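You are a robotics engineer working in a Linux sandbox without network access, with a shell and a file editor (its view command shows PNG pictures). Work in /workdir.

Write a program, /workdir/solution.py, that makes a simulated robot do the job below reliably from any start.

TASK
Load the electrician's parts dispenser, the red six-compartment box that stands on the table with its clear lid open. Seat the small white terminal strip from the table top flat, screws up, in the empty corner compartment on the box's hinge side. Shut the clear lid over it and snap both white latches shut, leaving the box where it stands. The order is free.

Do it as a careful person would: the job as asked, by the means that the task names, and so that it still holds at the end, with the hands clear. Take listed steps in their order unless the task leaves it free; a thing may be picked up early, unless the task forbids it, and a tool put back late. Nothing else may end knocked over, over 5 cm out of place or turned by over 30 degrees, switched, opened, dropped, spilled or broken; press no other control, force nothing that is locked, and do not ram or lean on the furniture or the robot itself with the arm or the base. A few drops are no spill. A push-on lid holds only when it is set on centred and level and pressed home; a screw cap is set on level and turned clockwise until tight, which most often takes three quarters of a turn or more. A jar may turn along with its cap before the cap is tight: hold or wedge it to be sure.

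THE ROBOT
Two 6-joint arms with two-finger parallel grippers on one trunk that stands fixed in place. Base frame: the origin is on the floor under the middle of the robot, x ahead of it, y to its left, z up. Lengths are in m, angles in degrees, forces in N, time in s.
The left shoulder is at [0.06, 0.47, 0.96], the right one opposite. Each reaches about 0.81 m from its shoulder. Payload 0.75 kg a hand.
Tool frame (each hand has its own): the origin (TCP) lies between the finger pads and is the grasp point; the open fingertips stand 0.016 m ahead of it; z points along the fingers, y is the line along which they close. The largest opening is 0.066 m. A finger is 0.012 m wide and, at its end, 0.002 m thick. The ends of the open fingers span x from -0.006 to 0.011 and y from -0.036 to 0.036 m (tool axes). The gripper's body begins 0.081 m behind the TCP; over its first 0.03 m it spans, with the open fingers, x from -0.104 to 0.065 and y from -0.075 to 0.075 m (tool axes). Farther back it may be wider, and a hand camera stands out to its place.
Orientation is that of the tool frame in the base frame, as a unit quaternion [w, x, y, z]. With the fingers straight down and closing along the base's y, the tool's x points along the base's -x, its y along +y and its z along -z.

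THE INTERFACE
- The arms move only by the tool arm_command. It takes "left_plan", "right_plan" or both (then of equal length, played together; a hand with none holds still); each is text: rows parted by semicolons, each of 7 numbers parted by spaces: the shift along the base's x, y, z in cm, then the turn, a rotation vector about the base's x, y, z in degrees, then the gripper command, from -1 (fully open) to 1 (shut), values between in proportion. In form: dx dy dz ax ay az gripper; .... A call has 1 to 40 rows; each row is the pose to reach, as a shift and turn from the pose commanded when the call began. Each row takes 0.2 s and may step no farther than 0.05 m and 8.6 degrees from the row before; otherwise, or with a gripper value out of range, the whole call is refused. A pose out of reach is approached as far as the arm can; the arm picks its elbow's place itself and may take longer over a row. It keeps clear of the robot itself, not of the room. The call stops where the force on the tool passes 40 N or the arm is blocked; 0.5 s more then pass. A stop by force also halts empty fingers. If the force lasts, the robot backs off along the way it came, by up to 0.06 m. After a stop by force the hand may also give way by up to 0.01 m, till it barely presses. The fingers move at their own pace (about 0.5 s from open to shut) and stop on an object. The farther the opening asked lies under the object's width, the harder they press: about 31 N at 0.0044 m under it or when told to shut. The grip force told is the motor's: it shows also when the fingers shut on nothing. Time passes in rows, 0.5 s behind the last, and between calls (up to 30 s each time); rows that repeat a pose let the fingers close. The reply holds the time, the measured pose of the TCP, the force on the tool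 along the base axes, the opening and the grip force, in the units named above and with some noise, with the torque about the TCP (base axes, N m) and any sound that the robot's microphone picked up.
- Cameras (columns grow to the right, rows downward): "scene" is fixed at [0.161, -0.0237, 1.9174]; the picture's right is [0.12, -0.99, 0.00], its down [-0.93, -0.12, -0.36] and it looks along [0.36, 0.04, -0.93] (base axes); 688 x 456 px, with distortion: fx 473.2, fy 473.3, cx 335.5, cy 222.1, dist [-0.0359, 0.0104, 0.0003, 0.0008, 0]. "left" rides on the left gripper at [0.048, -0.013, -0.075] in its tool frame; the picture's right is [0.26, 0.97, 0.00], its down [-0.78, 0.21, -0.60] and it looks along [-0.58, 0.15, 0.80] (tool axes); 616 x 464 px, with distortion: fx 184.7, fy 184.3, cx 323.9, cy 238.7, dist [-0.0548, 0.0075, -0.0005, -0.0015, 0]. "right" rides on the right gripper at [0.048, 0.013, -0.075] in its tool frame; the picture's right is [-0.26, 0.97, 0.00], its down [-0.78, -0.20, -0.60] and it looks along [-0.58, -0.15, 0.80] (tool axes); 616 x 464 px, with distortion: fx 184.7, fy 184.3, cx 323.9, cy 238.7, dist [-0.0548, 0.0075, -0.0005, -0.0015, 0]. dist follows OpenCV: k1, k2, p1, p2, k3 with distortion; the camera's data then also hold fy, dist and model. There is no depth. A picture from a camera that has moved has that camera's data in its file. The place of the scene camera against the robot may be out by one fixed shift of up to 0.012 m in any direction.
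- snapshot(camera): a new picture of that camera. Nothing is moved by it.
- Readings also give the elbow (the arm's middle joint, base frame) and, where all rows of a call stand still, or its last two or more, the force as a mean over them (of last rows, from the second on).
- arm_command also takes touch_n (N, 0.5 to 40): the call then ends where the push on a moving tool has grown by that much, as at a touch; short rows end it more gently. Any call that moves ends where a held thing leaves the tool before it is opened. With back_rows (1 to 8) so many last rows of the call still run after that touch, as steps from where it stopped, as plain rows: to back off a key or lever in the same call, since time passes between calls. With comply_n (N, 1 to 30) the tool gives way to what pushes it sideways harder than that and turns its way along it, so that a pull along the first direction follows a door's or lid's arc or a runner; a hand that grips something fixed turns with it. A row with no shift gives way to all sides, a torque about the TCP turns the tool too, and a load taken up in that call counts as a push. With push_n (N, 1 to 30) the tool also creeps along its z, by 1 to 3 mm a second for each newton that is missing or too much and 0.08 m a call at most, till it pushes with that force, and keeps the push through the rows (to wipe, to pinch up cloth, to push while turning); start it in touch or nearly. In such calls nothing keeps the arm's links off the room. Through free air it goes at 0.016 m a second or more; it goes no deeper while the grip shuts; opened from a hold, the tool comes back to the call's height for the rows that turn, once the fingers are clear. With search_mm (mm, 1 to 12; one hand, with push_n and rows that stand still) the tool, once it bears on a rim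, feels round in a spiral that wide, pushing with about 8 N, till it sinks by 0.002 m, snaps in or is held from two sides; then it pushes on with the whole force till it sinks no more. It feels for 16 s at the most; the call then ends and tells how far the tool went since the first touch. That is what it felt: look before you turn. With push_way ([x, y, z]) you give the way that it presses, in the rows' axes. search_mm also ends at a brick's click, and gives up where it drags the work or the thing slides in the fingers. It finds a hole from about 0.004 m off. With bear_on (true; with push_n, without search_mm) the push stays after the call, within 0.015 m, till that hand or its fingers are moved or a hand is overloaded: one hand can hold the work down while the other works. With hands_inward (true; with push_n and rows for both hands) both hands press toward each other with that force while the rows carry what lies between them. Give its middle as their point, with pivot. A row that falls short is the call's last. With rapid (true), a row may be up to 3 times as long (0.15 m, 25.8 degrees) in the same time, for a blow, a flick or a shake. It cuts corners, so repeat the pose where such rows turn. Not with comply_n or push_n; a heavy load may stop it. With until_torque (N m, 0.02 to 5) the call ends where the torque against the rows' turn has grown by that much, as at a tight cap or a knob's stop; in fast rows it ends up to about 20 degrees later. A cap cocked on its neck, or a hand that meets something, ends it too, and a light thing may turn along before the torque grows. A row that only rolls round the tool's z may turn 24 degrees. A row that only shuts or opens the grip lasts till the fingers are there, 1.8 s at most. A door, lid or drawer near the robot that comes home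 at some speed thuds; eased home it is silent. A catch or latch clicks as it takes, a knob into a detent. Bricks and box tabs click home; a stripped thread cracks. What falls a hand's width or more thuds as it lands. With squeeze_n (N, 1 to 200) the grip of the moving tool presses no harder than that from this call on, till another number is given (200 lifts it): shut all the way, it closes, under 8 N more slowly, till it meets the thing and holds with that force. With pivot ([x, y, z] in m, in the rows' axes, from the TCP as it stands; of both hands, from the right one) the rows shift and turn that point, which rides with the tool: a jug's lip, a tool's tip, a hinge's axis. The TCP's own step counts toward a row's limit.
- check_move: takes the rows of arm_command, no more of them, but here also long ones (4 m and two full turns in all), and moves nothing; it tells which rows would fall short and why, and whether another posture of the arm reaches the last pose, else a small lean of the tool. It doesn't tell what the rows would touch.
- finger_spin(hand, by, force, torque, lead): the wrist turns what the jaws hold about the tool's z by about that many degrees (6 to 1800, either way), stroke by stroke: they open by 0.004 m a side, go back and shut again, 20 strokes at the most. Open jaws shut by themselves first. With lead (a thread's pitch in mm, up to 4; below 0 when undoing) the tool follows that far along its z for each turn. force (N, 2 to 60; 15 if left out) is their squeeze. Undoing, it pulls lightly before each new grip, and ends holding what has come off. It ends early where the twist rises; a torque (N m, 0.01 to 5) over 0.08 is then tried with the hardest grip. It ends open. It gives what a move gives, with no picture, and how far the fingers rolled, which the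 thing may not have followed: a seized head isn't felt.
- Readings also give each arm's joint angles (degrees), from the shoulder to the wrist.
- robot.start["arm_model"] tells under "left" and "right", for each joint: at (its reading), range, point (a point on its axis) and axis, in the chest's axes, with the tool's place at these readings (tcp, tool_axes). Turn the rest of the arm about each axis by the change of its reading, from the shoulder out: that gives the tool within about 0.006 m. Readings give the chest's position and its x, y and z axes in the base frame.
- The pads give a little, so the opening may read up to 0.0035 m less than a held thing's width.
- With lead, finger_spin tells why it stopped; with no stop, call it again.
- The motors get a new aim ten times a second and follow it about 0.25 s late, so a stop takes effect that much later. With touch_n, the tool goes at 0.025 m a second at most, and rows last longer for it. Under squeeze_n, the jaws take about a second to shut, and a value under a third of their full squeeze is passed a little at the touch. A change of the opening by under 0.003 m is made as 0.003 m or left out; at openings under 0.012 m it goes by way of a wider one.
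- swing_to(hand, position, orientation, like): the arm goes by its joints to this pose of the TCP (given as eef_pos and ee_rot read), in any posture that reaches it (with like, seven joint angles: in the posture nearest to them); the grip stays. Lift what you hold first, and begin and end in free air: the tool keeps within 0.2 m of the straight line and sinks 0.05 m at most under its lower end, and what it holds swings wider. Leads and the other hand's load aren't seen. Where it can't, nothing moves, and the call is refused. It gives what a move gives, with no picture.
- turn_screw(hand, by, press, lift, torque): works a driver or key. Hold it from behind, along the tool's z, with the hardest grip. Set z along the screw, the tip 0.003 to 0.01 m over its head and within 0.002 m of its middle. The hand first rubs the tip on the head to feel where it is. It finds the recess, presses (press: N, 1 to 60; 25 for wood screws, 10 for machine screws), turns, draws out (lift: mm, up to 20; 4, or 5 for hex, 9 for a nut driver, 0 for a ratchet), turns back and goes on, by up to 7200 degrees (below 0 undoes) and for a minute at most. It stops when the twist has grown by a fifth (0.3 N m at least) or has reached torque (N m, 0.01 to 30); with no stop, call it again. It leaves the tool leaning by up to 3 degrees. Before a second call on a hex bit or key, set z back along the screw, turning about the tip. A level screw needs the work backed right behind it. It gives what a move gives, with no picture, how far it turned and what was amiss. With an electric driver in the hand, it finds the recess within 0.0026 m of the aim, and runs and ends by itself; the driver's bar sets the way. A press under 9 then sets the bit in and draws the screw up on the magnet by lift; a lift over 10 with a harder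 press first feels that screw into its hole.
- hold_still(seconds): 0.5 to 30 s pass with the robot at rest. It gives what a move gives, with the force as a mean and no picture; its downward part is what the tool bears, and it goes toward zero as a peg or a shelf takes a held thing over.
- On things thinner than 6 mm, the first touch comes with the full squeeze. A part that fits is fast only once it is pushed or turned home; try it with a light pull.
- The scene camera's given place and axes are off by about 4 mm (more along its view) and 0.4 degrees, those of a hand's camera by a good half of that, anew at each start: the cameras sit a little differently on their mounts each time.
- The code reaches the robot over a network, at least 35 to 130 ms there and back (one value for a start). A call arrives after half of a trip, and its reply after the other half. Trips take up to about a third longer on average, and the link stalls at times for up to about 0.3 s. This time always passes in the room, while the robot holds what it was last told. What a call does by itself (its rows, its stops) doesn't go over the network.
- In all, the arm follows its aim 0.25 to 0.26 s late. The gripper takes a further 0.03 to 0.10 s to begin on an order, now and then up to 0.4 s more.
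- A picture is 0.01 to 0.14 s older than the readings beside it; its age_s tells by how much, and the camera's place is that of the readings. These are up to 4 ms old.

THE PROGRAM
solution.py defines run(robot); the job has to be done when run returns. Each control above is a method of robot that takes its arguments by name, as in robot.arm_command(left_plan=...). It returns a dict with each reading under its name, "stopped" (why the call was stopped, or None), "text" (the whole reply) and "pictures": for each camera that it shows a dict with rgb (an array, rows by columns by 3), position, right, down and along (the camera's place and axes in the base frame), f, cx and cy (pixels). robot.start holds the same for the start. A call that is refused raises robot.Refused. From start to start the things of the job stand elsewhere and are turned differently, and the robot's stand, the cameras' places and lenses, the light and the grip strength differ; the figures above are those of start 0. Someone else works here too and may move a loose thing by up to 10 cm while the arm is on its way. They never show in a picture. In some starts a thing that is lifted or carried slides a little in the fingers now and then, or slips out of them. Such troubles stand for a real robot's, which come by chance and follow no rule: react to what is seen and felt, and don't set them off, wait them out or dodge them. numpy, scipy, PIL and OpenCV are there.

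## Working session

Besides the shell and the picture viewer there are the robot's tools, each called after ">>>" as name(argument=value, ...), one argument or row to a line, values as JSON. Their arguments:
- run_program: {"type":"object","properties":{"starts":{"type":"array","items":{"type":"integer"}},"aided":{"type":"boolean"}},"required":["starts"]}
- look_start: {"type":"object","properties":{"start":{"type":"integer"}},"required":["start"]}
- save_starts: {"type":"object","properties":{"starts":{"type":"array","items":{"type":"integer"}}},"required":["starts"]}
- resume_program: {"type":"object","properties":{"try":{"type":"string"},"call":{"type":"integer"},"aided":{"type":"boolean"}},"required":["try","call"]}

Start 0 reads:
time_s: 0.0
left_eef_pos: [0.3013, 0.188, 1.1969]
left_ee_rot: [-0.003, 0.0, 1.0, 0.004]
left_contact_force: [0.1, -1.3, 0.7]
left_torque: [0.05, 0.03, 0.0]
left_gripper_width: 0.066
left_gripper_force: 0.1
left_joint angles: [49.5, 11.0, 0.0, 48.2, 0.0, 121.4, 49.4]
left_elbow: [0.1351, 0.382, 1.243]
right_eef_pos: [0.3005, -0.4698, 1.1588]
right_ee_rot: [-0.003, 0.002, 1.0, 0.001]
right_contact_force: [0.2, 1.1, 0.2]
right_torque: [0.01, -0.01, -0.04]
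right_gripper_width: 0.066
right_gripper_force: 0.0
right_joint angles: [0.0, -19.3, 0.0, 90.7, 0.1, 108.9, 0.1]
right_elbow: [0.0171, -0.4699, 1.2631]
chest position: [-0.0, -0.0001, 0.9598]
chest axes: [[1.0, 0.0, 0.0], [0.0, 1.0, 0.0], [0.0, 0.0, 1.0]]
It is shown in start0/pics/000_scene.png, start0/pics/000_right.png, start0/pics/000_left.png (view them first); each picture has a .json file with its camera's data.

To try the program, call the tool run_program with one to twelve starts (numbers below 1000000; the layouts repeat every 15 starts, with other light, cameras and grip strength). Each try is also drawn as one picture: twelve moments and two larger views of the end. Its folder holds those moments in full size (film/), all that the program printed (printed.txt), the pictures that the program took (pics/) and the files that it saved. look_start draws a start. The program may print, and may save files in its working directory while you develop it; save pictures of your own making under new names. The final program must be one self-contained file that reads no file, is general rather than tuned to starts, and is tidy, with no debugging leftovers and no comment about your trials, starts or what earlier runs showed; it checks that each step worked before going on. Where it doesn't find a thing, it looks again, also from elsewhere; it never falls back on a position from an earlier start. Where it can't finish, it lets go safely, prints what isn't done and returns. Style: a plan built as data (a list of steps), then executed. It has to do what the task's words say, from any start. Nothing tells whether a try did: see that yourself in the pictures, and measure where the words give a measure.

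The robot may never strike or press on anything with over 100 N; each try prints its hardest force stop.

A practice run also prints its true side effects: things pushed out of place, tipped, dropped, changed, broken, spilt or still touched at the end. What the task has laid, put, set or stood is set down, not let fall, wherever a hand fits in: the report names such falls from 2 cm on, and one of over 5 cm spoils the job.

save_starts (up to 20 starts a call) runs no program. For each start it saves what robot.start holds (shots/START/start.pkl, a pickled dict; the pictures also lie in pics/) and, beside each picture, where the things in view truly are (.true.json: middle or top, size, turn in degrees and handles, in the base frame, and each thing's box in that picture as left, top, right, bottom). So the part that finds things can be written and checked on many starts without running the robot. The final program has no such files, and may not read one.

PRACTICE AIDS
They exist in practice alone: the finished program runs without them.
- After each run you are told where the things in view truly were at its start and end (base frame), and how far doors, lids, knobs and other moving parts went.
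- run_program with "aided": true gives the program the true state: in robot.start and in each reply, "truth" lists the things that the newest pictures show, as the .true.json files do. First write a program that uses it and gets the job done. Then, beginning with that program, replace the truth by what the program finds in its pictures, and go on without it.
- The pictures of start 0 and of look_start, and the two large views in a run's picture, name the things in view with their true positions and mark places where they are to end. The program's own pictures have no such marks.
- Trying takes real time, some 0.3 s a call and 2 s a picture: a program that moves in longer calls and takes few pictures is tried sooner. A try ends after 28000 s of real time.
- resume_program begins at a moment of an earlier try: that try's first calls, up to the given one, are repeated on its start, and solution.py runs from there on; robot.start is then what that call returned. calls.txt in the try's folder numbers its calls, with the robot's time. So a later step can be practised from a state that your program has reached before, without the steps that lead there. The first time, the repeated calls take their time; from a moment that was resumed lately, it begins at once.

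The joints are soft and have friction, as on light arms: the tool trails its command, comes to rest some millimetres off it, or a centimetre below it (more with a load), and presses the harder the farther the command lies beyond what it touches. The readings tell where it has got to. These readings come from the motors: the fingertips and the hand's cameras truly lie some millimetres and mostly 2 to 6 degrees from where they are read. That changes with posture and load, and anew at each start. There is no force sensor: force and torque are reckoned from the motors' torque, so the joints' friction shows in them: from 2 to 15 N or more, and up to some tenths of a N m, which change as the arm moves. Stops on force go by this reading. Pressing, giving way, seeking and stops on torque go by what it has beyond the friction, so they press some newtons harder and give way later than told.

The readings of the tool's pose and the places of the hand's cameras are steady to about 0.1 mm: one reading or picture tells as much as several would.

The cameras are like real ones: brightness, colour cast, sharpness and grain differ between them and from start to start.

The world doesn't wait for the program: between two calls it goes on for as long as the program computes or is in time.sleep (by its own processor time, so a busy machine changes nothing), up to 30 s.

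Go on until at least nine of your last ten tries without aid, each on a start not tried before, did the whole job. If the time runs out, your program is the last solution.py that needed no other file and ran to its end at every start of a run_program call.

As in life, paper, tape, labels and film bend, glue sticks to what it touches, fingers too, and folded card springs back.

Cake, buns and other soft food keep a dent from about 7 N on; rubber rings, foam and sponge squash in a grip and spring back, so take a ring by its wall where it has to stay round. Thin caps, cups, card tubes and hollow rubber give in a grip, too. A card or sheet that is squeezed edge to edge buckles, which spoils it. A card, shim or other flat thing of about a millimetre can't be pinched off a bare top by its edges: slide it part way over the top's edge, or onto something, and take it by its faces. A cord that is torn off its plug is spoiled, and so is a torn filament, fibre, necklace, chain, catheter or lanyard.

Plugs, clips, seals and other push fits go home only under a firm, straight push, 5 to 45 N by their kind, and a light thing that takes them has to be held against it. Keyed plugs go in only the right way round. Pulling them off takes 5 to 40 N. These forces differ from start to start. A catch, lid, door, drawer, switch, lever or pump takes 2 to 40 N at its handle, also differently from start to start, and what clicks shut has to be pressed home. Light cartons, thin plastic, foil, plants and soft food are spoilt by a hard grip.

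```bash
cd /workdir; ls -laR . | head -50; cat start0/pics/*.json; nproc; free -g; python3 -V
```

```text
.:
total 16
drwxr-xr-x  4 agent agent 4096 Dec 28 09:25 .
drwxr-xr-x 22 root  root  4096 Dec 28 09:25 ..
drwxr-xr-x  2 agent agent 4096 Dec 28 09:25 pics
drwxr-xr-x  3 agent agent 4096 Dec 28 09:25 start0

./pics:
total 8
drwxr-xr-x 2 agent agent 4096 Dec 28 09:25 .
drwxr-xr-x 4 agent agent 4096 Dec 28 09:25 ..

./start0:
total 12
drwxr-xr-x 3 agent agent 4096 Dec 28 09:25 .
drwxr-xr-x 4 agent agent 4096 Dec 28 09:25 ..
drwxr-xr-x 2 agent agent 4096 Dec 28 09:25 pics

./start0/pics:
total 1312
drwxr-xr-x 2 agent agent   4096 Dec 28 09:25 .
drwxr-xr-x 3 agent agent   4096 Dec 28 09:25 ..
-rw-r--r-- 1 agent agent    278 Jan  1  1970 000_left.json
-rw-r--r-- 1 agent agent 387427 Jan  1  1970 000_left.png
-rw-r--r-- 1 agent agent    278 Jan  1  1970 000_right.json
-rw-r--r-- 1 agent agent 415610 Jan  1  1970 000_right.png
-rw-r--r-- 1 agent agent    275 Jan  1  1970 000_scene.json
-rw-r--r-- 1 agent agent 512062 Jan  1  1970 000_scene.png
{"position": [0.2546, 0.1748, 1.2735], "right": [-0.2541, 0.9672, 0.0085], "down": [0.7796, 0.1995, 0.5937], "along": [0.5725, 0.1575, -0.8046], "f": 184.7, "cx": 323.9, "cy": 238.7, "fy": 184.3, "dist": [-0.0548, 0.0075, -0.0005, -0.0015, 0], "model": "radial", "age_s": 0.042}{"position": [0.2534, -0.4564, 1.2349], "right": [0.2602, 0.9656, -0.0009], "down": [0.7779, -0.209, 0.5926], "along": [0.572, -0.1549, -0.8055], "f": 184.7, "cx": 323.9, "cy": 238.7, "fy": 184.3, "dist": [-0.0548, 0.0075, -0.0005, -0.0015, 0], "model": "radial", "age_s": 0.05}{"position": [0.161, -0.0237, 1.9174], "right": [0.124, -0.9923, 0.0], "down": [-0.9264, -0.1158, -0.3583], "along": [0.3556, 0.0444, -0.9336], "f": 473.2, "cx": 335.5, "cy": 222.1, "fy": 473.3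, "dist": [-0.0359, 0.0104, 0.0003, 0.0008, 0], "model": "radial", "age_s": 0.034}2
               total        used        free      shared  buff/cache   available
Mem:               3           0           3           0           0           3
Swap:              0           0           0
Python 3.13.15
```

View /workdir/start0/pics/000_scene.png

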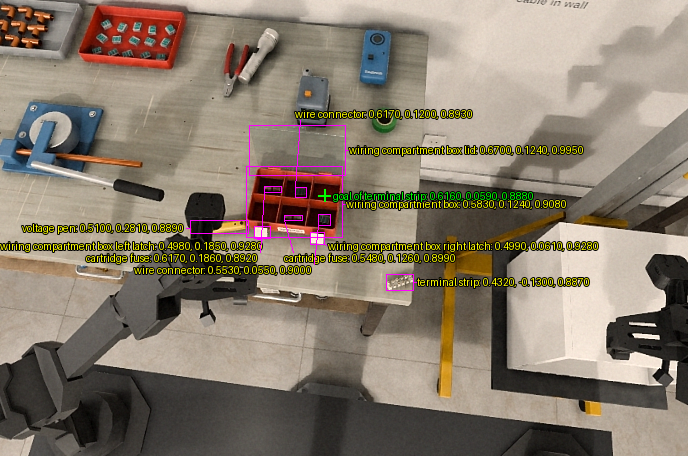

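View /workdir/start0/pics/000_right.png

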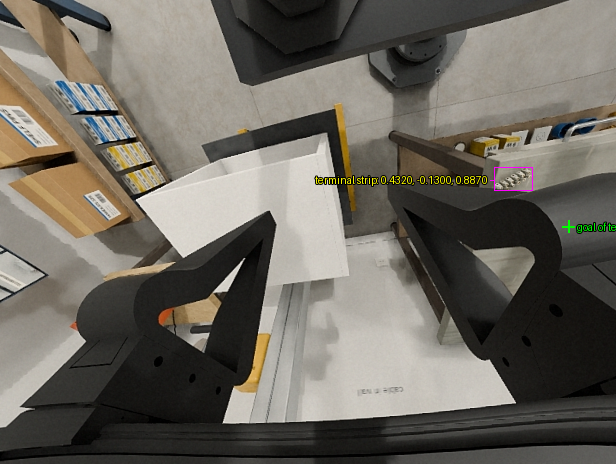

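View /workdir/start0/pics/000_left.png

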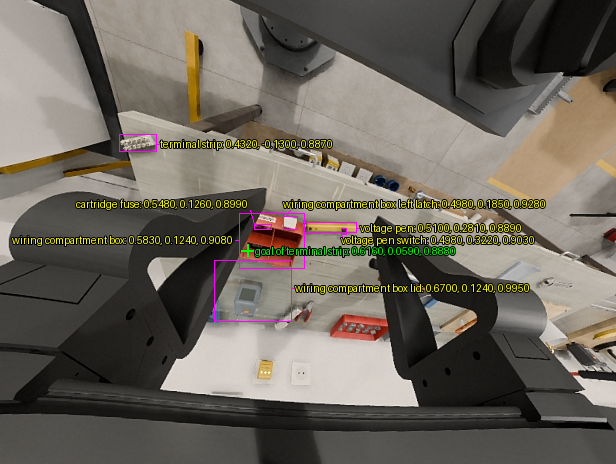

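>>> save_starts(
  starts=[0,1,2,3,4,5,6,7,8,9,10,11,12,13,14],
)

```text
shots/0: start.pkl, pics/000_scene.true.json, pics/000_right.true.json, pics/000_left.true.json
shots/1: start.pkl, pics/000_scene.true.json, pics/000_right.true.json, pics/000_left.true.json
shots/2: start.pkl, pics/000_scene.true.json, pics/000_right.true.json, pics/000_left.true.json
shots/3: start.pkl, pics/000_scene.true.json, pics/000_right.true.json, pics/000_left.true.json
shots/4: start.pkl, pics/000_scene.true.json, pics/000_right.true.json, pics/000_left.true.json
shots/5: start.pkl, pics/000_scene.true.json, pics/000_right.true.json, pics/000_left.true.json
shots/6: start.pkl, pics/000_scene.true.json, pics/000_right.true.json, pics/000_left.true.json
shots/7: start.pkl, pics/000_scene.true.json, pics/000_right.true.json, pics/000_left.true.json
shots/8: start.pkl, pics/000_scene.true.json, pics/000_right.true.json, pics/000_left.true.json
shots/9: start.pkl, pics/000_scene.true.json, pics/000_right.true.json, pics/000_left.true.json
shots/10: start.pkl, pics/000_scene.true.json, pics/000_right.true.json, pics/000_left.true.json
shots/11: start.pkl, pics/000_scene.true.json, pics/000_right.true.json, pics/000_left.true.json
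shots/12: start.pkl, pics/000_scene.true.json, pics/000_right.true.json, pics/000_left.true.json
shots/13: start.pkl, pics/000_scene.true.json, pics/000_right.true.json, pics/000_left.true.json
shots/14: start.pkl, pics/000_scene.true.json, pics/000_right.true.json, pics/000_left.true.json
```

```bash
cd /workdir; ls -R shots/0; cat shots/0/pics/000_scene.true.json; echo; python3 -c "
import pickle
d=pickle.load(open('shots/0/start.pkl','rb'))
for k,v in d.items():
    if k=='pictures':
        for c,p in v.items(): print(c,{a:(b if a!='rgb' else b.shape) for a,b in p.items()})
    else: print(k,':',v)
"
```

```text
shots/0:
pics
start.pkl

shots/0/pics:
000_left.json
000_left.png
000_left.true.json
000_right.json
000_right.png
000_right.true.json
000_scene.json
000_scene.png
000_scene.true.json
{"time_s": 0.0, "things": [{"name": "terminal strip", "centre": [0.432, -0.13, 0.887], "size": [0.06, 0.018, 0.015], "yaw": -64.0, "tilt": 0, "foot_top_z": [0.88, 0.895], "box": [386, 274, 413, 290]}, {"name": "empty corner of the wiring compartment box", "top": [0.616, 0.059, 0.888], "size": [0.056, 0.056], "yaw": -90.0}, {"name": "wiring compartment box lid", "centre": [0.67, 0.124, 0.995], "handles": [[0.68, 0.124, 1.072]], "moves": "turns", "axis": [-0.01, 1.0, 0.0], "pivot": [0.657, 0.124, 0.923], "now": 91.9, "shut_open": [0.0, 92.0], "box": [249, 125, 345, 175]}, {"name": "wiring compartment box left latch", "centre": [0.498, 0.185, 0.928], "handles": [[0.488, 0.185, 0.93]], "moves": "turns", "axis": [0.01, -1.0, 0.0], "pivot": [0.515, 0.185, 0.918], "now": 45.5, "shut_open": [0.0, 80.0], "box": [254, 226, 270, 238]}, {"name": "wiring compartment box right latch", "centre": [0.499, 0.061, 0.928], "handles": [[0.489, 0.061, 0.93]], "moves": "turns", "axis": [0.01, -1.0, 0.0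], "pivot": [0.515, 0.061, 0.918], "now": 45.3, "shut_open": [0.0, 80.0], "box": [310, 232, 324, 244]}, {"name": "voltage pen switch", "centre": [0.498, 0.322, 0.903], "handles": [[0.498, 0.322, 0.904]], "moves": "slides", "axis": [0.27, -0.96, -0.01], "now": 0.0, "shut_open": [0.0, 0.01]}, {"name": "voltage pen", "centre": [0.51, 0.281, 0.889], "size": [0.157, 0.02, 0.018], "yaw": -74.0, "tilt": 0, "foot_top_z": [0.88, 0.899], "box": [190, 220, 248, 233]}, {"name": "cartridge fuse", "centre": [0.548, 0.126, 0.899], "size": [0.038, 0.011, 0.009], "yaw": -87.0, "tilt": 6, "foot_top_z": [0.894, 0.904], "box": [284, 215, 302, 220]}, {"name": "wire connector", "centre": [0.553, 0.055, 0.9], "size": [0.024, 0.02, 0.012], "yaw": -97.0, "tilt": 6, "foot_top_z": [0.893, 0.907], "box": [318, 214, 330, 225]}, {"name": "wiring compartment box", "centre": [0.583, 0.124, 0.908], "size": [0.2, 0.14, 0.042], "yaw": -90.0, "tilt": 6, "foot_top_z": [0.88, 0.936], "box": [246, 166, 342, 237]}, {"name": "cartridge fuse", "centre": [0.617, 0.186, 0.892], "size": [0.038, 0.011, 0.009], "yaw": -88.0, "tilt": 6, "foot_top_z": [0.887, 0.897], "box": [264, 186, 281, 192]}, {"name": "wire connector", "centre": [0.617, 0.12, 0.893], "size": [0.024, 0.02, 0.012], "yaw": -86.0, "tilt": 6, "foot_top_z": [0.886, 0.9], "box": [295, 187, 306, 197]}]}
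stopped : None
text : time_s: 0.0
left_eef_pos: [0.3013, 0.188, 1.1969]
left_ee_rot: [-0.003, 0.0, 1.0, 0.004]
left_contact_force: [0.1, -1.3, 0.7]
left_torque: [0.05, 0.03, 0.0]
left_gripper_width: 0.066
left_gripper_force: 0.1
left_joint angles: [49.5, 11.0, 0.0, 48.2, 0.0, 121.4, 49.4]
left_elbow: [0.1351, 0.382, 1.243]
right_eef_pos: [0.3005, -0.4698, 1.1588]
right_ee_rot: [-0.003, 0.002, 1.0, 0.001]
right_contact_force: [0.2, 1.1, 0.2]
right_torque: [0.01, -0.01, -0.04]
right_gripper_width: 0.066
right_gripper_force: 0.0
right_joint angles: [0.0, -19.3, 0.0, 90.7, 0.1, 108.9, 0.1]
right_elbow: [0.0171, -0.4699, 1.2631]
chest position: [-0.0, -0.0001, 0.9598]
chest axes: [[1.0, 0.0, 0.0], [0.0, 1.0, 0.0], [0.0, 0.0, 1.0]]
time_s : 0.0
left_eef_pos : [0.3013, 0.188, 1.1969]
left_ee_rot : [-0.003, 0.0, 1.0, 0.004]
left_contact_force : [0.1, -1.3, 0.7]
left_torque : [0.05, 0.03, 0.0]
left_gripper_width : 0.066
left_gripper_force : 0.1
left_joint angles : [49.5, 11.0, 0.0, 48.2, 0.0, 121.4, 49.4]
left_elbow : [0.1351, 0.382, 1.243]
right_eef_pos : [0.3005, -0.4698, 1.1588]
right_ee_rot : [-0.003, 0.002, 1.0, 0.001]
right_contact_force : [0.2, 1.1, 0.2]
right_torque : [0.01, -0.01, -0.04]
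right_gripper_width : 0.066
right_gripper_force : 0.0
right_joint angles : [0.0, -19.3, 0.0, 90.7, 0.1, 108.9, 0.1]
right_elbow : [0.0171, -0.4699, 1.2631]
chest position : [-0.0, -0.0001, 0.9598]
chest axes : [[1.0, 0.0, 0.0], [0.0, 1.0, 0.0], [0.0, 0.0, 1.0]]
scene {'position': array([ 0.161 , -0.0237,  1.9174]), 'right': array([ 0.124 , -0.9923,  0.    ]), 'down': array([-0.9264, -0.1158, -0.3583]), 'along': array([ 0.3556,  0.0444, -0.9336]), 'f': 473.2, 'cx': 335.5, 'cy': 222.1, 'fy': 473.3, 'dist': array([-0.0359,  0.0104,  0.0003,  0.0008,  0.    ]), 'model': 'radial', 'age_s': 0.034, 'rgb': (456, 688, 3)}
right {'position': array([ 0.2534, -0.4564,  1.2349]), 'right': array([ 2.602e-01,  9.656e-01, -9.000e-04]), 'down': array([ 0.7779, -0.209 ,  0.5926]), 'along': array([ 0.572 , -0.1549, -0.8055]), 'f': 184.7, 'cx': 323.9, 'cy': 238.7, 'fy': 184.3, 'dist': array([-0.0548,  0.0075, -0.0005, -0.0015,  0.    ]), 'model': 'radial', 'age_s': 0.05, 'rgb': (464, 616, 3)}
left {'position': array([0.2546, 0.1748, 1.2735]), 'right': array([-0.2541,  0.9672,  0.0085]), 'down': array([0.7796, 0.1995, 0.5937]), 'along': array([ 0.5725,  0.1575, -0.8046]), 'f': 184.7, 'cx': 323.9, 'cy': 238.7, 'fy': 184.3, 'dist': array([-0.0548,  0.0075, -0.0005, -0.0015,  0.    ]), 'model': 'radial', 'age_s': 0.042, 'rgb': (464, 616, 3)}
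arm_model : {'left': {'at': [49.46, 10.97, 0.0, 48.25, 0.01, 121.41, 49.37], 'range': [[-175.0, 175.0], [-104.0, 70.0], [0.0, 0.0], [2.0, 178.0], [-175.0, 175.0], [-105.0, 126.0], [-175.0, 175.0]], 'point': [[0.06, 0.47, -0.048], [0.06, 0.47, 0.0], [0.06, 0.47, 0.0], [0.1351, 0.3822, 0.2832], [0.2468, 0.2516, 0.3855], [0.3026, 0.1863, 0.4367], [0.3019, 0.1872, 0.332]], 'axis': [[0.0, 0.0, -1.0], [0.76, 0.65, 0.0], [0.0, 0.0, 0.0], [0.76, 0.65, 0.0], [-0.5584, 0.6529, -0.5118], [0.76, 0.6499, -0.0001], [0.0072, -0.0082, 0.9999]], 'slides': [False, False, False, False, False, False, False], 'tcp': [0.3013, 0.188, 0.237], 'tool_axes': [[-1.0, 0.0009, 0.0064], [0.0009, 1.0, 0.0082], [-0.0064, 0.0082, -0.9999]]}, 'right': {'at': [-0.02, -19.27, 0.0, 90.69, 0.09, 108.93, 0.14], 'range': [[-175.0, 175.0], [-104.0, 70.0], [0.0, 0.0], [2.0, 178.0], [-175.0, 175.0], [-105.0, 126.0], [-175.0, 175.0]], 'point': [[0.06, -0.47, -0.0481], [0.06, -0.47, 0.0], [0.06, -0.47, 0.0], [0.0172, -0.47, 0.3028], [0.2068, -0.4701, 0.3666], [0.3016, -0.4701, 0.3984], [0.3009, -0.4699, 0.2937]], 'axis': [[0.0, 0.0, 1.0], [0.0004, 1.0, 0.0], [0.0, 0.0, 0.0], [0.0004, 1.0, 0.0], [0.9479, -0.0004, 0.3186], [-0.0001, 1.0, 0.0016], [-0.0062, 0.0016, -1.0]], 'slides': [False, False, False, False, False, False, False], 'tcp': [0.3004, -0.4698, 0.1987], 'tool_axes': [[-1.0, 0.0031, 0.0054], [0.0031, 1.0, 0.0015], [-0.0054, 0.0016, -1.0]]}}
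```

```bash
cd /workdir; cat > summ.py <<'E'
import json,pickle,sys,glob,os
for s in sorted(int(x) for x in os.listdir('shots')):
    t=json.load(open(f'shots/{s}/pics/000_scene.true.json'))['things']
    d=pickle.load(open(f'shots/{s}/start.pkl','rb'))
    print('==',s,'L',d['left_eef_pos'],'R',d['right_eef_pos'],'chest',d['chest position'],'cam',d['pictures']['scene']['position'],d['pictures']['scene']['f'], d['pictures']['scene']['rgb'].shape,d['pictures']['left']['f'])
    for x in t:
        n=x['name']
        if n in('terminal strip','wiring compartment box','voltage pen'): print('  ',n,x['centre'],x['size'],x['yaw'],x['tilt'],x['foot_top_z'])
        elif n.startswith('empty'): print('  ',n,x['top'],x['size'],x['yaw'])
        elif 'lid' in n or 'latch' in n: print('  ',n[-12:],x['centre'],x['handles'],x['pivot'],x['axis'],x['now'],x['shut_open'])
E
python3 summ.py
python3 -c "
from PIL import Image
ims=[Image.open(f'shots/{s}/pics/000_scene.png') for s in range(15)]
for k in range(0,15,4):
    W=Image.new('RGB',(688*2,456*2))
    for i,im in enumerate(ims[k:k+4]): W.paste(im,((i%2)*688,(i//2)*456))
    W.save(f'/tmp/m{k}.png')
"
```

```text
== 0 L [0.3013, 0.188, 1.1969] R [0.3005, -0.4698, 1.1588] chest [-0.0, -0.0001, 0.9598] cam [ 0.161  -0.0237  1.9174] 473.2 (456, 688, 3) 184.7
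   terminal strip [0.432, -0.13, 0.887] [0.06, 0.018, 0.015] -64.0 0 [0.88, 0.895]
   empty corner of the wiring compartment box [0.616, 0.059, 0.888] [0.056, 0.056] -90.0
   ment box lid [0.67, 0.124, 0.995] [[0.68, 0.124, 1.072]] [0.657, 0.124, 0.923] [-0.01, 1.0, 0.0] 91.9 [0.0, 92.0]
   x left latch [0.498, 0.185, 0.928] [[0.488, 0.185, 0.93]] [0.515, 0.185, 0.918] [0.01, -1.0, 0.0] 45.5 [0.0, 80.0]
    right latch [0.499, 0.061, 0.928] [[0.489, 0.061, 0.93]] [0.515, 0.061, 0.918] [0.01, -1.0, 0.0] 45.3 [0.0, 80.0]
   voltage pen [0.51, 0.281, 0.889] [0.157, 0.02, 0.018] -74.0 0 [0.88, 0.899]
   wiring compartment box [0.583, 0.124, 0.908] [0.2, 0.14, 0.042] -90.0 6 [0.88, 0.936]
== 1 L [0.3036, 0.2883, 1.1976] R [0.3001, -0.4703, 1.1583] chest [0.0001, 0.0001, 0.9599] cam [ 0.5827 -0.032   1.9506] 447.9 (456, 688, 3) 184.7
   terminal strip [0.451, -0.051, 0.887] [0.06, 0.018, 0.015] -106.0 0 [0.88, 0.895]
   empty corner of the wiring compartment box [0.616, 0.109, 0.888] [0.056, 0.056] -90.0
   ment box lid [0.67, 0.174, 0.995] [[0.68, 0.174, 1.072]] [0.657, 0.174, 0.923] [-0.01, 1.0, 0.0] 91.9 [0.0, 92.0]
   x left latch [0.498, 0.235, 0.928] [[0.488, 0.235, 0.93]] [0.515, 0.235, 0.918] [0.01, -1.0, 0.0] 45.5 [0.0, 80.0]
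    right latch [0.499, 0.111, 0.928] [[0.489, 0.111, 0.93]] [0.515, 0.111, 0.918] [0.01, -1.0, 0.0] 45.3 [0.0, 80.0]
   voltage pen [0.51, 0.331, 0.889] [0.157, 0.02, 0.018] -74.0 0 [0.88, 0.899]
   wiring compartment box [0.583, 0.174, 0.908] [0.2, 0.14, 0.042] -90.0 6 [0.88, 0.936]
== 2 L [0.3002, 0.1894, 1.197] R [0.3007, -0.4699, 1.1589] chest [-0.0001, -0.0001, 0.96] cam [ 0.6167 -0.1267  1.8954] 594.5 (456, 688, 3) 184.7
   terminal strip [0.457, -0.187, 0.887] [0.06, 0.018, 0.015] -127.0 0 [0.88, 0.895]
   empty corner of the wiring compartment box [0.566, 0.009, 0.888] [0.056, 0.056] -90.0
   ment box lid [0.62, 0.074, 0.995] [[0.63, 0.074, 1.072]] [0.607, 0.074, 0.923] [-0.01, 1.0, 0.0] 91.9 [0.0, 92.0]
   x left latch [0.448, 0.135, 0.928] [[0.438, 0.135, 0.93]] [0.465, 0.135, 0.918] [0.01, -1.0, 0.0] 45.5 [0.0, 80.0]
    right latch [0.449, 0.011, 0.928] [[0.439, 0.011, 0.93]] [0.465, 0.011, 0.918] [0.01, -1.0, 0.0] 45.3 [0.0, 80.0]
   voltage pen [0.46, 0.231, 0.889] [0.157, 0.02, 0.018] -74.0 0 [0.88, 0.899]
   wiring compartment box [0.533, 0.074, 0.908] [0.2, 0.14, 0.042] -90.0 6 [0.88, 0.936]
== 3 L [0.3007, 0.4703, 1.1587] R [0.3005, -0.4696, 1.1579] chest [0.0002, 0.0001, 0.9599] cam [ 0.3618 -0.0851  2.0277] 594.5 (456, 688, 3) 184.7
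   terminal strip [0.555, -0.071, 0.887] [0.06, 0.018, 0.015] 39.0 0 [0.88, 0.895]
   empty corner of the wiring compartment box [0.566, 0.009, 0.888] [0.056, 0.056] -90.0
   ment box lid [0.62, 0.074, 0.995] [[0.63, 0.074, 1.072]] [0.607, 0.074, 0.923] [-0.01, 1.0, 0.0] 91.9 [0.0, 92.0]
   x left latch [0.448, 0.135, 0.928] [[0.438, 0.135, 0.93]] [0.465, 0.135, 0.918] [0.01, -1.0, 0.0] 45.5 [0.0, 80.0]
    right latch [0.449, 0.011, 0.928] [[0.439, 0.011, 0.93]] [0.465, 0.011, 0.918] [0.01, -1.0, 0.0] 45.3 [0.0, 80.0]
   voltage pen [0.46, 0.231, 0.889] [0.157, 0.02, 0.018] -74.0 0 [0.88, 0.899]
== 4 L [0.2567, 0.1358, 1.1967] R [0.3003, -0.4703, 1.1585] chest [0.0001, 0.0, 0.96] cam [ 0.2095 -0.2325  1.9267] 587.1 (456, 688, 3) 184.7
   terminal strip [0.538, -0.114, 0.887] [0.06, 0.018, 0.015] 38.0 0 [0.88, 0.895]
   empty corner of the wiring compartment box [0.566, 0.059, 0.888] [0.056, 0.056] -90.0
   ment box lid [0.62, 0.124, 0.995] [[0.63, 0.124, 1.072]] [0.607, 0.124, 0.923] [-0.01, 1.0, 0.0] 91.9 [0.0, 92.0]
   x left latch [0.448, 0.185, 0.928] [[0.438, 0.185, 0.93]] [0.465, 0.185, 0.918] [0.01, -1.0, 0.0] 45.5 [0.0, 80.0]
    right latch [0.449, 0.061, 0.928] [[0.439, 0.061, 0.93]] [0.465, 0.061, 0.918] [0.01, -1.0, 0.0] 45.3 [0.0, 80.0]
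   voltage pen [0.46, 0.281, 0.889] [0.157, 0.02, 0.018] -74.0 0 [0.88, 0.899]
   wiring compartment box [0.533, 0.124, 0.908] [0.2, 0.14, 0.042] -90.0 6 [0.88, 0.936]
== 5 L [0.2528, 0.1425, 1.1966] R [0.3006, -0.4705, 1.1584] chest [0.0, -0.0001, 0.96] cam [ 0.2734 -0.1102  1.944 ] 523.7 (456, 688, 3) 184.7
   terminal strip [0.487, -0.133, 0.887] [0.06, 0.018, 0.015] -154.0 0 [0.88, 0.895]
   empty corner of the wiring compartment box [0.566, 0.059, 0.888] [0.056, 0.056] -90.0
   ment box lid [0.62, 0.124, 0.995] [[0.63, 0.124, 1.072]] [0.607, 0.124, 0.923] [-0.01, 1.0, 0.0] 91.9 [0.0, 92.0]
   x left latch [0.448, 0.185, 0.928] [[0.438, 0.185, 0.93]] [0.465, 0.185, 0.918] [0.01, -1.0, 0.0] 45.5 [0.0, 80.0]
    right latch [0.449, 0.061, 0.928] [[0.439, 0.061, 0.93]] [0.465, 0.061, 0.918] [0.01, -1.0, 0.0] 45.3 [0.0, 80.0]
   voltage pen [0.46, 0.281, 0.889] [0.157, 0.02, 0.018] -74.0 0 [0.88, 0.899]
   wiring compartment box [0.533, 0.124, 0.908] [0.2, 0.14, 0.042] -90.0 6 [0.88, 0.936]
== 6 L [0.296, 0.1954, 1.1973] R [0.3002, -0.4707, 1.1581] chest [-0.0, -0.0001, 0.9601] cam [0.5727 0.0318 1.9246] 467.0 (456, 688, 3) 184.7
   terminal strip [0.371, -0.033, 0.887] [0.06, 0.018, 0.015] 119.0 0 [0.88, 0.895]
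   empty corner of the wiring compartment box [0.566, 0.059, 0.888] [0.056, 0.056] -90.0
   ment box lid [0.62, 0.124, 0.995] [[0.63, 0.124, 1.072]] [0.607, 0.124, 0.923] [-0.01, 1.0, 0.0] 91.9 [0.0, 92.0]
   x left latch [0.448, 0.185, 0.928] [[0.438, 0.185, 0.93]] [0.465, 0.185, 0.918] [0.01, -1.0, 0.0] 45.5 [0.0, 80.0]
    right latch [0.449, 0.061, 0.928] [[0.439, 0.061, 0.93]] [0.465, 0.061, 0.918] [0.01, -1.0, 0.0] 45.3 [0.0, 80.0]
   voltage pen [0.46, 0.281, 0.889] [0.157, 0.02, 0.018] -74.0 0 [0.88, 0.899]
   wiring compartment box [0.533, 0.124, 0.908] [0.2, 0.14, 0.042] -90.0 6 [0.88, 0.936]
== 7 L [0.2683, 0.2321, 1.1976] R [0.3007, -0.4704, 1.1586] chest [0.0001, 0.0001, 0.9599] cam [ 0.5165 -0.1808  1.9738] 594.5 (456, 688, 3) 184.7
   terminal strip [0.442, 0.083, 0.887] [0.06, 0.018, 0.015] 139.0 0 [0.88, 0.895]
   empty corner of the wiring compartment box [0.616, 0.109, 0.888] [0.056, 0.056] -90.0
   ment box lid [0.67, 0.174, 0.995] [[0.68, 0.174, 1.072]] [0.657, 0.174, 0.923] [-0.01, 1.0, 0.0] 91.9 [0.0, 92.0]
   x left latch [0.498, 0.235, 0.928] [[0.488, 0.235, 0.93]] [0.515, 0.235, 0.918] [0.01, -1.0, 0.0] 45.5 [0.0, 80.0]
    right latch [0.499, 0.111, 0.928] [[0.489, 0.111, 0.93]] [0.515, 0.111, 0.918] [0.01, -1.0, 0.0] 45.3 [0.0, 80.0]
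   voltage pen [0.51, 0.331, 0.889] [0.157, 0.02, 0.018] -74.0 0 [0.88, 0.899]
   wiring compartment box [0.583, 0.174, 0.908] [0.2, 0.14, 0.042] -90.0 6 [0.88, 0.936]
== 8 L [0.2813, 0.2164, 1.1975] R [0.3008, -0.4702, 1.1584] chest [-0.0, 0.0, 0.96] cam [ 0.5728 -0.0184  1.9231] 594.5 (456, 688, 3) 184.7
   terminal strip [0.554, -0.033, 0.887] [0.06, 0.018, 0.015] 1.0 0 [0.88, 0.895]
   empty corner of the wiring compartment box [0.566, 0.059, 0.888] [0.056, 0.056] -90.0
   ment box lid [0.62, 0.124, 0.995] [[0.63, 0.124, 1.072]] [0.607, 0.124, 0.923] [-0.01, 1.0, 0.0] 91.9 [0.0, 92.0]
   x left latch [0.448, 0.185, 0.928] [[0.438, 0.185, 0.93]] [0.465, 0.185, 0.918] [0.01, -1.0, 0.0] 45.5 [0.0, 80.0]
    right latch [0.449, 0.061, 0.928] [[0.439, 0.061, 0.93]] [0.465, 0.061, 0.918] [0.01, -1.0, 0.0] 45.3 [0.0, 80.0]
   voltage pen [0.46, 0.281, 0.889] [0.157, 0.02, 0.018] -74.0 0 [0.88, 0.899]
   wiring compartment box [0.533, 0.124, 0.908] [0.2, 0.14, 0.042] -90.0 6 [0.88, 0.936]
== 9 L [0.2531, 0.1422, 1.1973] R [0.3003, -0.4703, 1.1584] chest [0.0, 0.0002, 0.9602] cam [ 0.3208 -0.0722  1.9272] 567.0 (456, 688, 3) 184.7
   terminal strip [0.492, -0.152, 0.887] [0.06, 0.018, 0.015] -125.0 0 [0.88, 0.895]
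   empty corner of the wiring compartment box [0.566, 0.009, 0.888] [0.056, 0.056] -90.0
   ment box lid [0.62, 0.074, 0.995] [[0.63, 0.074, 1.072]] [0.607, 0.074, 0.923] [-0.01, 1.0, 0.0] 91.9 [0.0, 92.0]
   x left latch [0.448, 0.135, 0.928] [[0.438, 0.135, 0.93]] [0.465, 0.135, 0.918] [0.01, -1.0, 0.0] 45.5 [0.0, 80.0]
    right latch [0.449, 0.011, 0.928] [[0.439, 0.011, 0.93]] [0.465, 0.011, 0.918] [0.01, -1.0, 0.0] 45.3 [0.0, 80.0]
   voltage pen [0.46, 0.231, 0.889] [0.157, 0.02, 0.018] -74.0 0 [0.88, 0.899]
   wiring compartment box [0.533, 0.074, 0.908] [0.2, 0.14, 0.042] -90.0 6 [0.88, 0.936]
== 10 L [0.3016, 0.1863, 1.197] R [0.3001, -0.4703, 1.1586] chest [0.0001, -0.0001, 0.9601] cam [ 0.1215 -0.0163  1.8569] 521.4 (456, 688, 3) 184.7
   terminal strip [0.602, -0.081, 0.887] [0.06, 0.018, 0.015] -162.0 0 [0.88, 0.895]
   empty corner of the wiring compartment box [0.566, 0.009, 0.888] [0.056, 0.056] -90.0
   ment box lid [0.62, 0.074, 0.995] [[0.63, 0.074, 1.072]] [0.607, 0.074, 0.923] [-0.01, 1.0, 0.0] 91.9 [0.0, 92.0]
   x left latch [0.448, 0.135, 0.928] [[0.438, 0.135, 0.93]] [0.465, 0.135, 0.918] [0.01, -1.0, 0.0] 45.5 [0.0, 80.0]
    right latch [0.449, 0.011, 0.928] [[0.439, 0.011, 0.93]] [0.465, 0.011, 0.918] [0.01, -1.0, 0.0] 45.3 [0.0, 80.0]
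   voltage pen [0.46, 0.231, 0.889] [0.157, 0.02, 0.018] -74.0 0 [0.88, 0.899]
   wiring compartment box [0.533, 0.074, 0.908] [0.2, 0.14, 0.042] -90.0 6 [0.88, 0.936]
== 11 L [0.2927, 0.1999, 1.1976] R [0.3006, -0.4702, 1.1586] chest [-0.0, -0.0, 0.96] cam [ 0.5655 -0.0956  1.9328] 565.9 (456, 688, 3) 184.7
   terminal strip [0.498, -0.091, 0.887] [0.06, 0.018, 0.015] 152.0 0 [0.88, 0.895]
   empty corner of the wiring compartment box [0.566, 0.059, 0.888] [0.056, 0.056] -90.0
   ment box lid [0.62, 0.124, 0.995] [[0.63, 0.124, 1.072]] [0.607, 0.124, 0.923] [-0.01, 1.0, 0.0] 91.9 [0.0, 92.0]
   x left latch [0.448, 0.185, 0.928] [[0.438, 0.185, 0.93]] [0.465, 0.185, 0.918] [0.01, -1.0, 0.0] 45.5 [0.0, 80.0]
    right latch [0.449, 0.061, 0.928] [[0.439, 0.061, 0.93]] [0.465, 0.061, 0.918] [0.01, -1.0, 0.0] 45.3 [0.0, 80.0]
   voltage pen [0.46, 0.281, 0.889] [0.157, 0.02, 0.018] -74.0 0 [0.88, 0.899]
   wiring compartment box [0.533, 0.124, 0.908] [0.2, 0.14, 0.042] -90.0 6 [0.88, 0.936]
== 12 L [0.2869, 0.2081, 1.1973] R [0.3005, -0.4697, 1.1581] chest [0.0001, 0.0, 0.96] cam [ 0.3829 -0.2081  1.9794] 594.5 (456, 688, 3) 184.7
   terminal strip [0.425, 0.014, 0.887] [0.06, 0.018, 0.015] 173.0 0 [0.88, 0.895]
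   empty corner of the wiring compartment box [0.616, 0.109, 0.888] [0.056, 0.056] -90.0
   ment box lid [0.67, 0.174, 0.995] [[0.68, 0.174, 1.072]] [0.657, 0.174, 0.923] [-0.01, 1.0, 0.0] 91.9 [0.0, 92.0]
   x left latch [0.498, 0.235, 0.928] [[0.488, 0.235, 0.93]] [0.515, 0.235, 0.918] [0.01, -1.0, 0.0] 45.5 [0.0, 80.0]
    right latch [0.499, 0.111, 0.928] [[0.489, 0.111, 0.93]] [0.515, 0.111, 0.918] [0.01, -1.0, 0.0] 45.3 [0.0, 80.0]
   voltage pen [0.51, 0.331, 0.889] [0.157, 0.02, 0.018] -74.0 0 [0.88, 0.899]
   wiring compartment box [0.583, 0.174, 0.908] [0.2, 0.14, 0.042] -90.0 6 [0.88, 0.936]
== 13 L [0.2802, 0.2167, 1.1974] R [0.3006, -0.4697, 1.1579] chest [0.0, -0.0, 0.9601] cam [ 0.0773 -0.0653  1.8761] 533.2 (456, 688, 3) 184.7
   terminal strip [0.569, -0.049, 0.887] [0.06, 0.018, 0.015] 56.0 0 [0.88, 0.895]
   empty corner of the wiring compartment box [0.566, 0.059, 0.888] [0.056, 0.056] -90.0
   ment box lid [0.62, 0.124, 0.995] [[0.63, 0.124, 1.072]] [0.607, 0.124, 0.923] [-0.01, 1.0, 0.0] 91.9 [0.0, 92.0]
   x left latch [0.448, 0.185, 0.928] [[0.438, 0.185, 0.93]] [0.465, 0.185, 0.918] [0.01, -1.0, 0.0] 45.5 [0.0, 80.0]
    right latch [0.449, 0.061, 0.928] [[0.439, 0.061, 0.93]] [0.465, 0.061, 0.918] [0.01, -1.0, 0.0] 45.3 [0.0, 80.0]
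   voltage pen [0.46, 0.281, 0.889] [0.157, 0.02, 0.018] -74.0 0 [0.88, 0.899]
   wiring compartment box [0.533, 0.124, 0.908] [0.2, 0.14, 0.042] -90.0 6 [0.88, 0.936]
== 14 L [0.2721, 0.2271, 1.1973] R [0.3006, -0.4703, 1.1583] chest [0.0, -0.0001, 0.96] cam [ 0.5398 -0.2056  1.9696] 594.5 (456, 688, 3) 184.7
   terminal strip [0.556, 0.063, 0.887] [0.06, 0.018, 0.015] -113.0 0 [0.88, 0.895]
   empty corner of the wiring compartment box [0.566, 0.159, 0.888] [0.056, 0.056] -90.0
   ment box lid [0.62, 0.224, 0.995] [[0.63, 0.224, 1.072]] [0.607, 0.224, 0.923] [-0.01, 1.0, 0.0] 91.9 [0.0, 92.0]
   x left latch [0.448, 0.285, 0.928] [[0.438, 0.285, 0.93]] [0.465, 0.285, 0.918] [0.01, -1.0, 0.0] 45.5 [0.0, 80.0]
    right latch [0.449, 0.161, 0.928] [[0.439, 0.161, 0.93]] [0.465, 0.161, 0.918] [0.01, -1.0, 0.0] 45.3 [0.0, 80.0]
   voltage pen [0.46, 0.381, 0.889] [0.157, 0.02, 0.018] -74.0 0 [0.88, 0.899]
   wiring compartment box [0.533, 0.224, 0.908] [0.2, 0.14, 0.042] -90.0 6 [0.88, 0.936]
```

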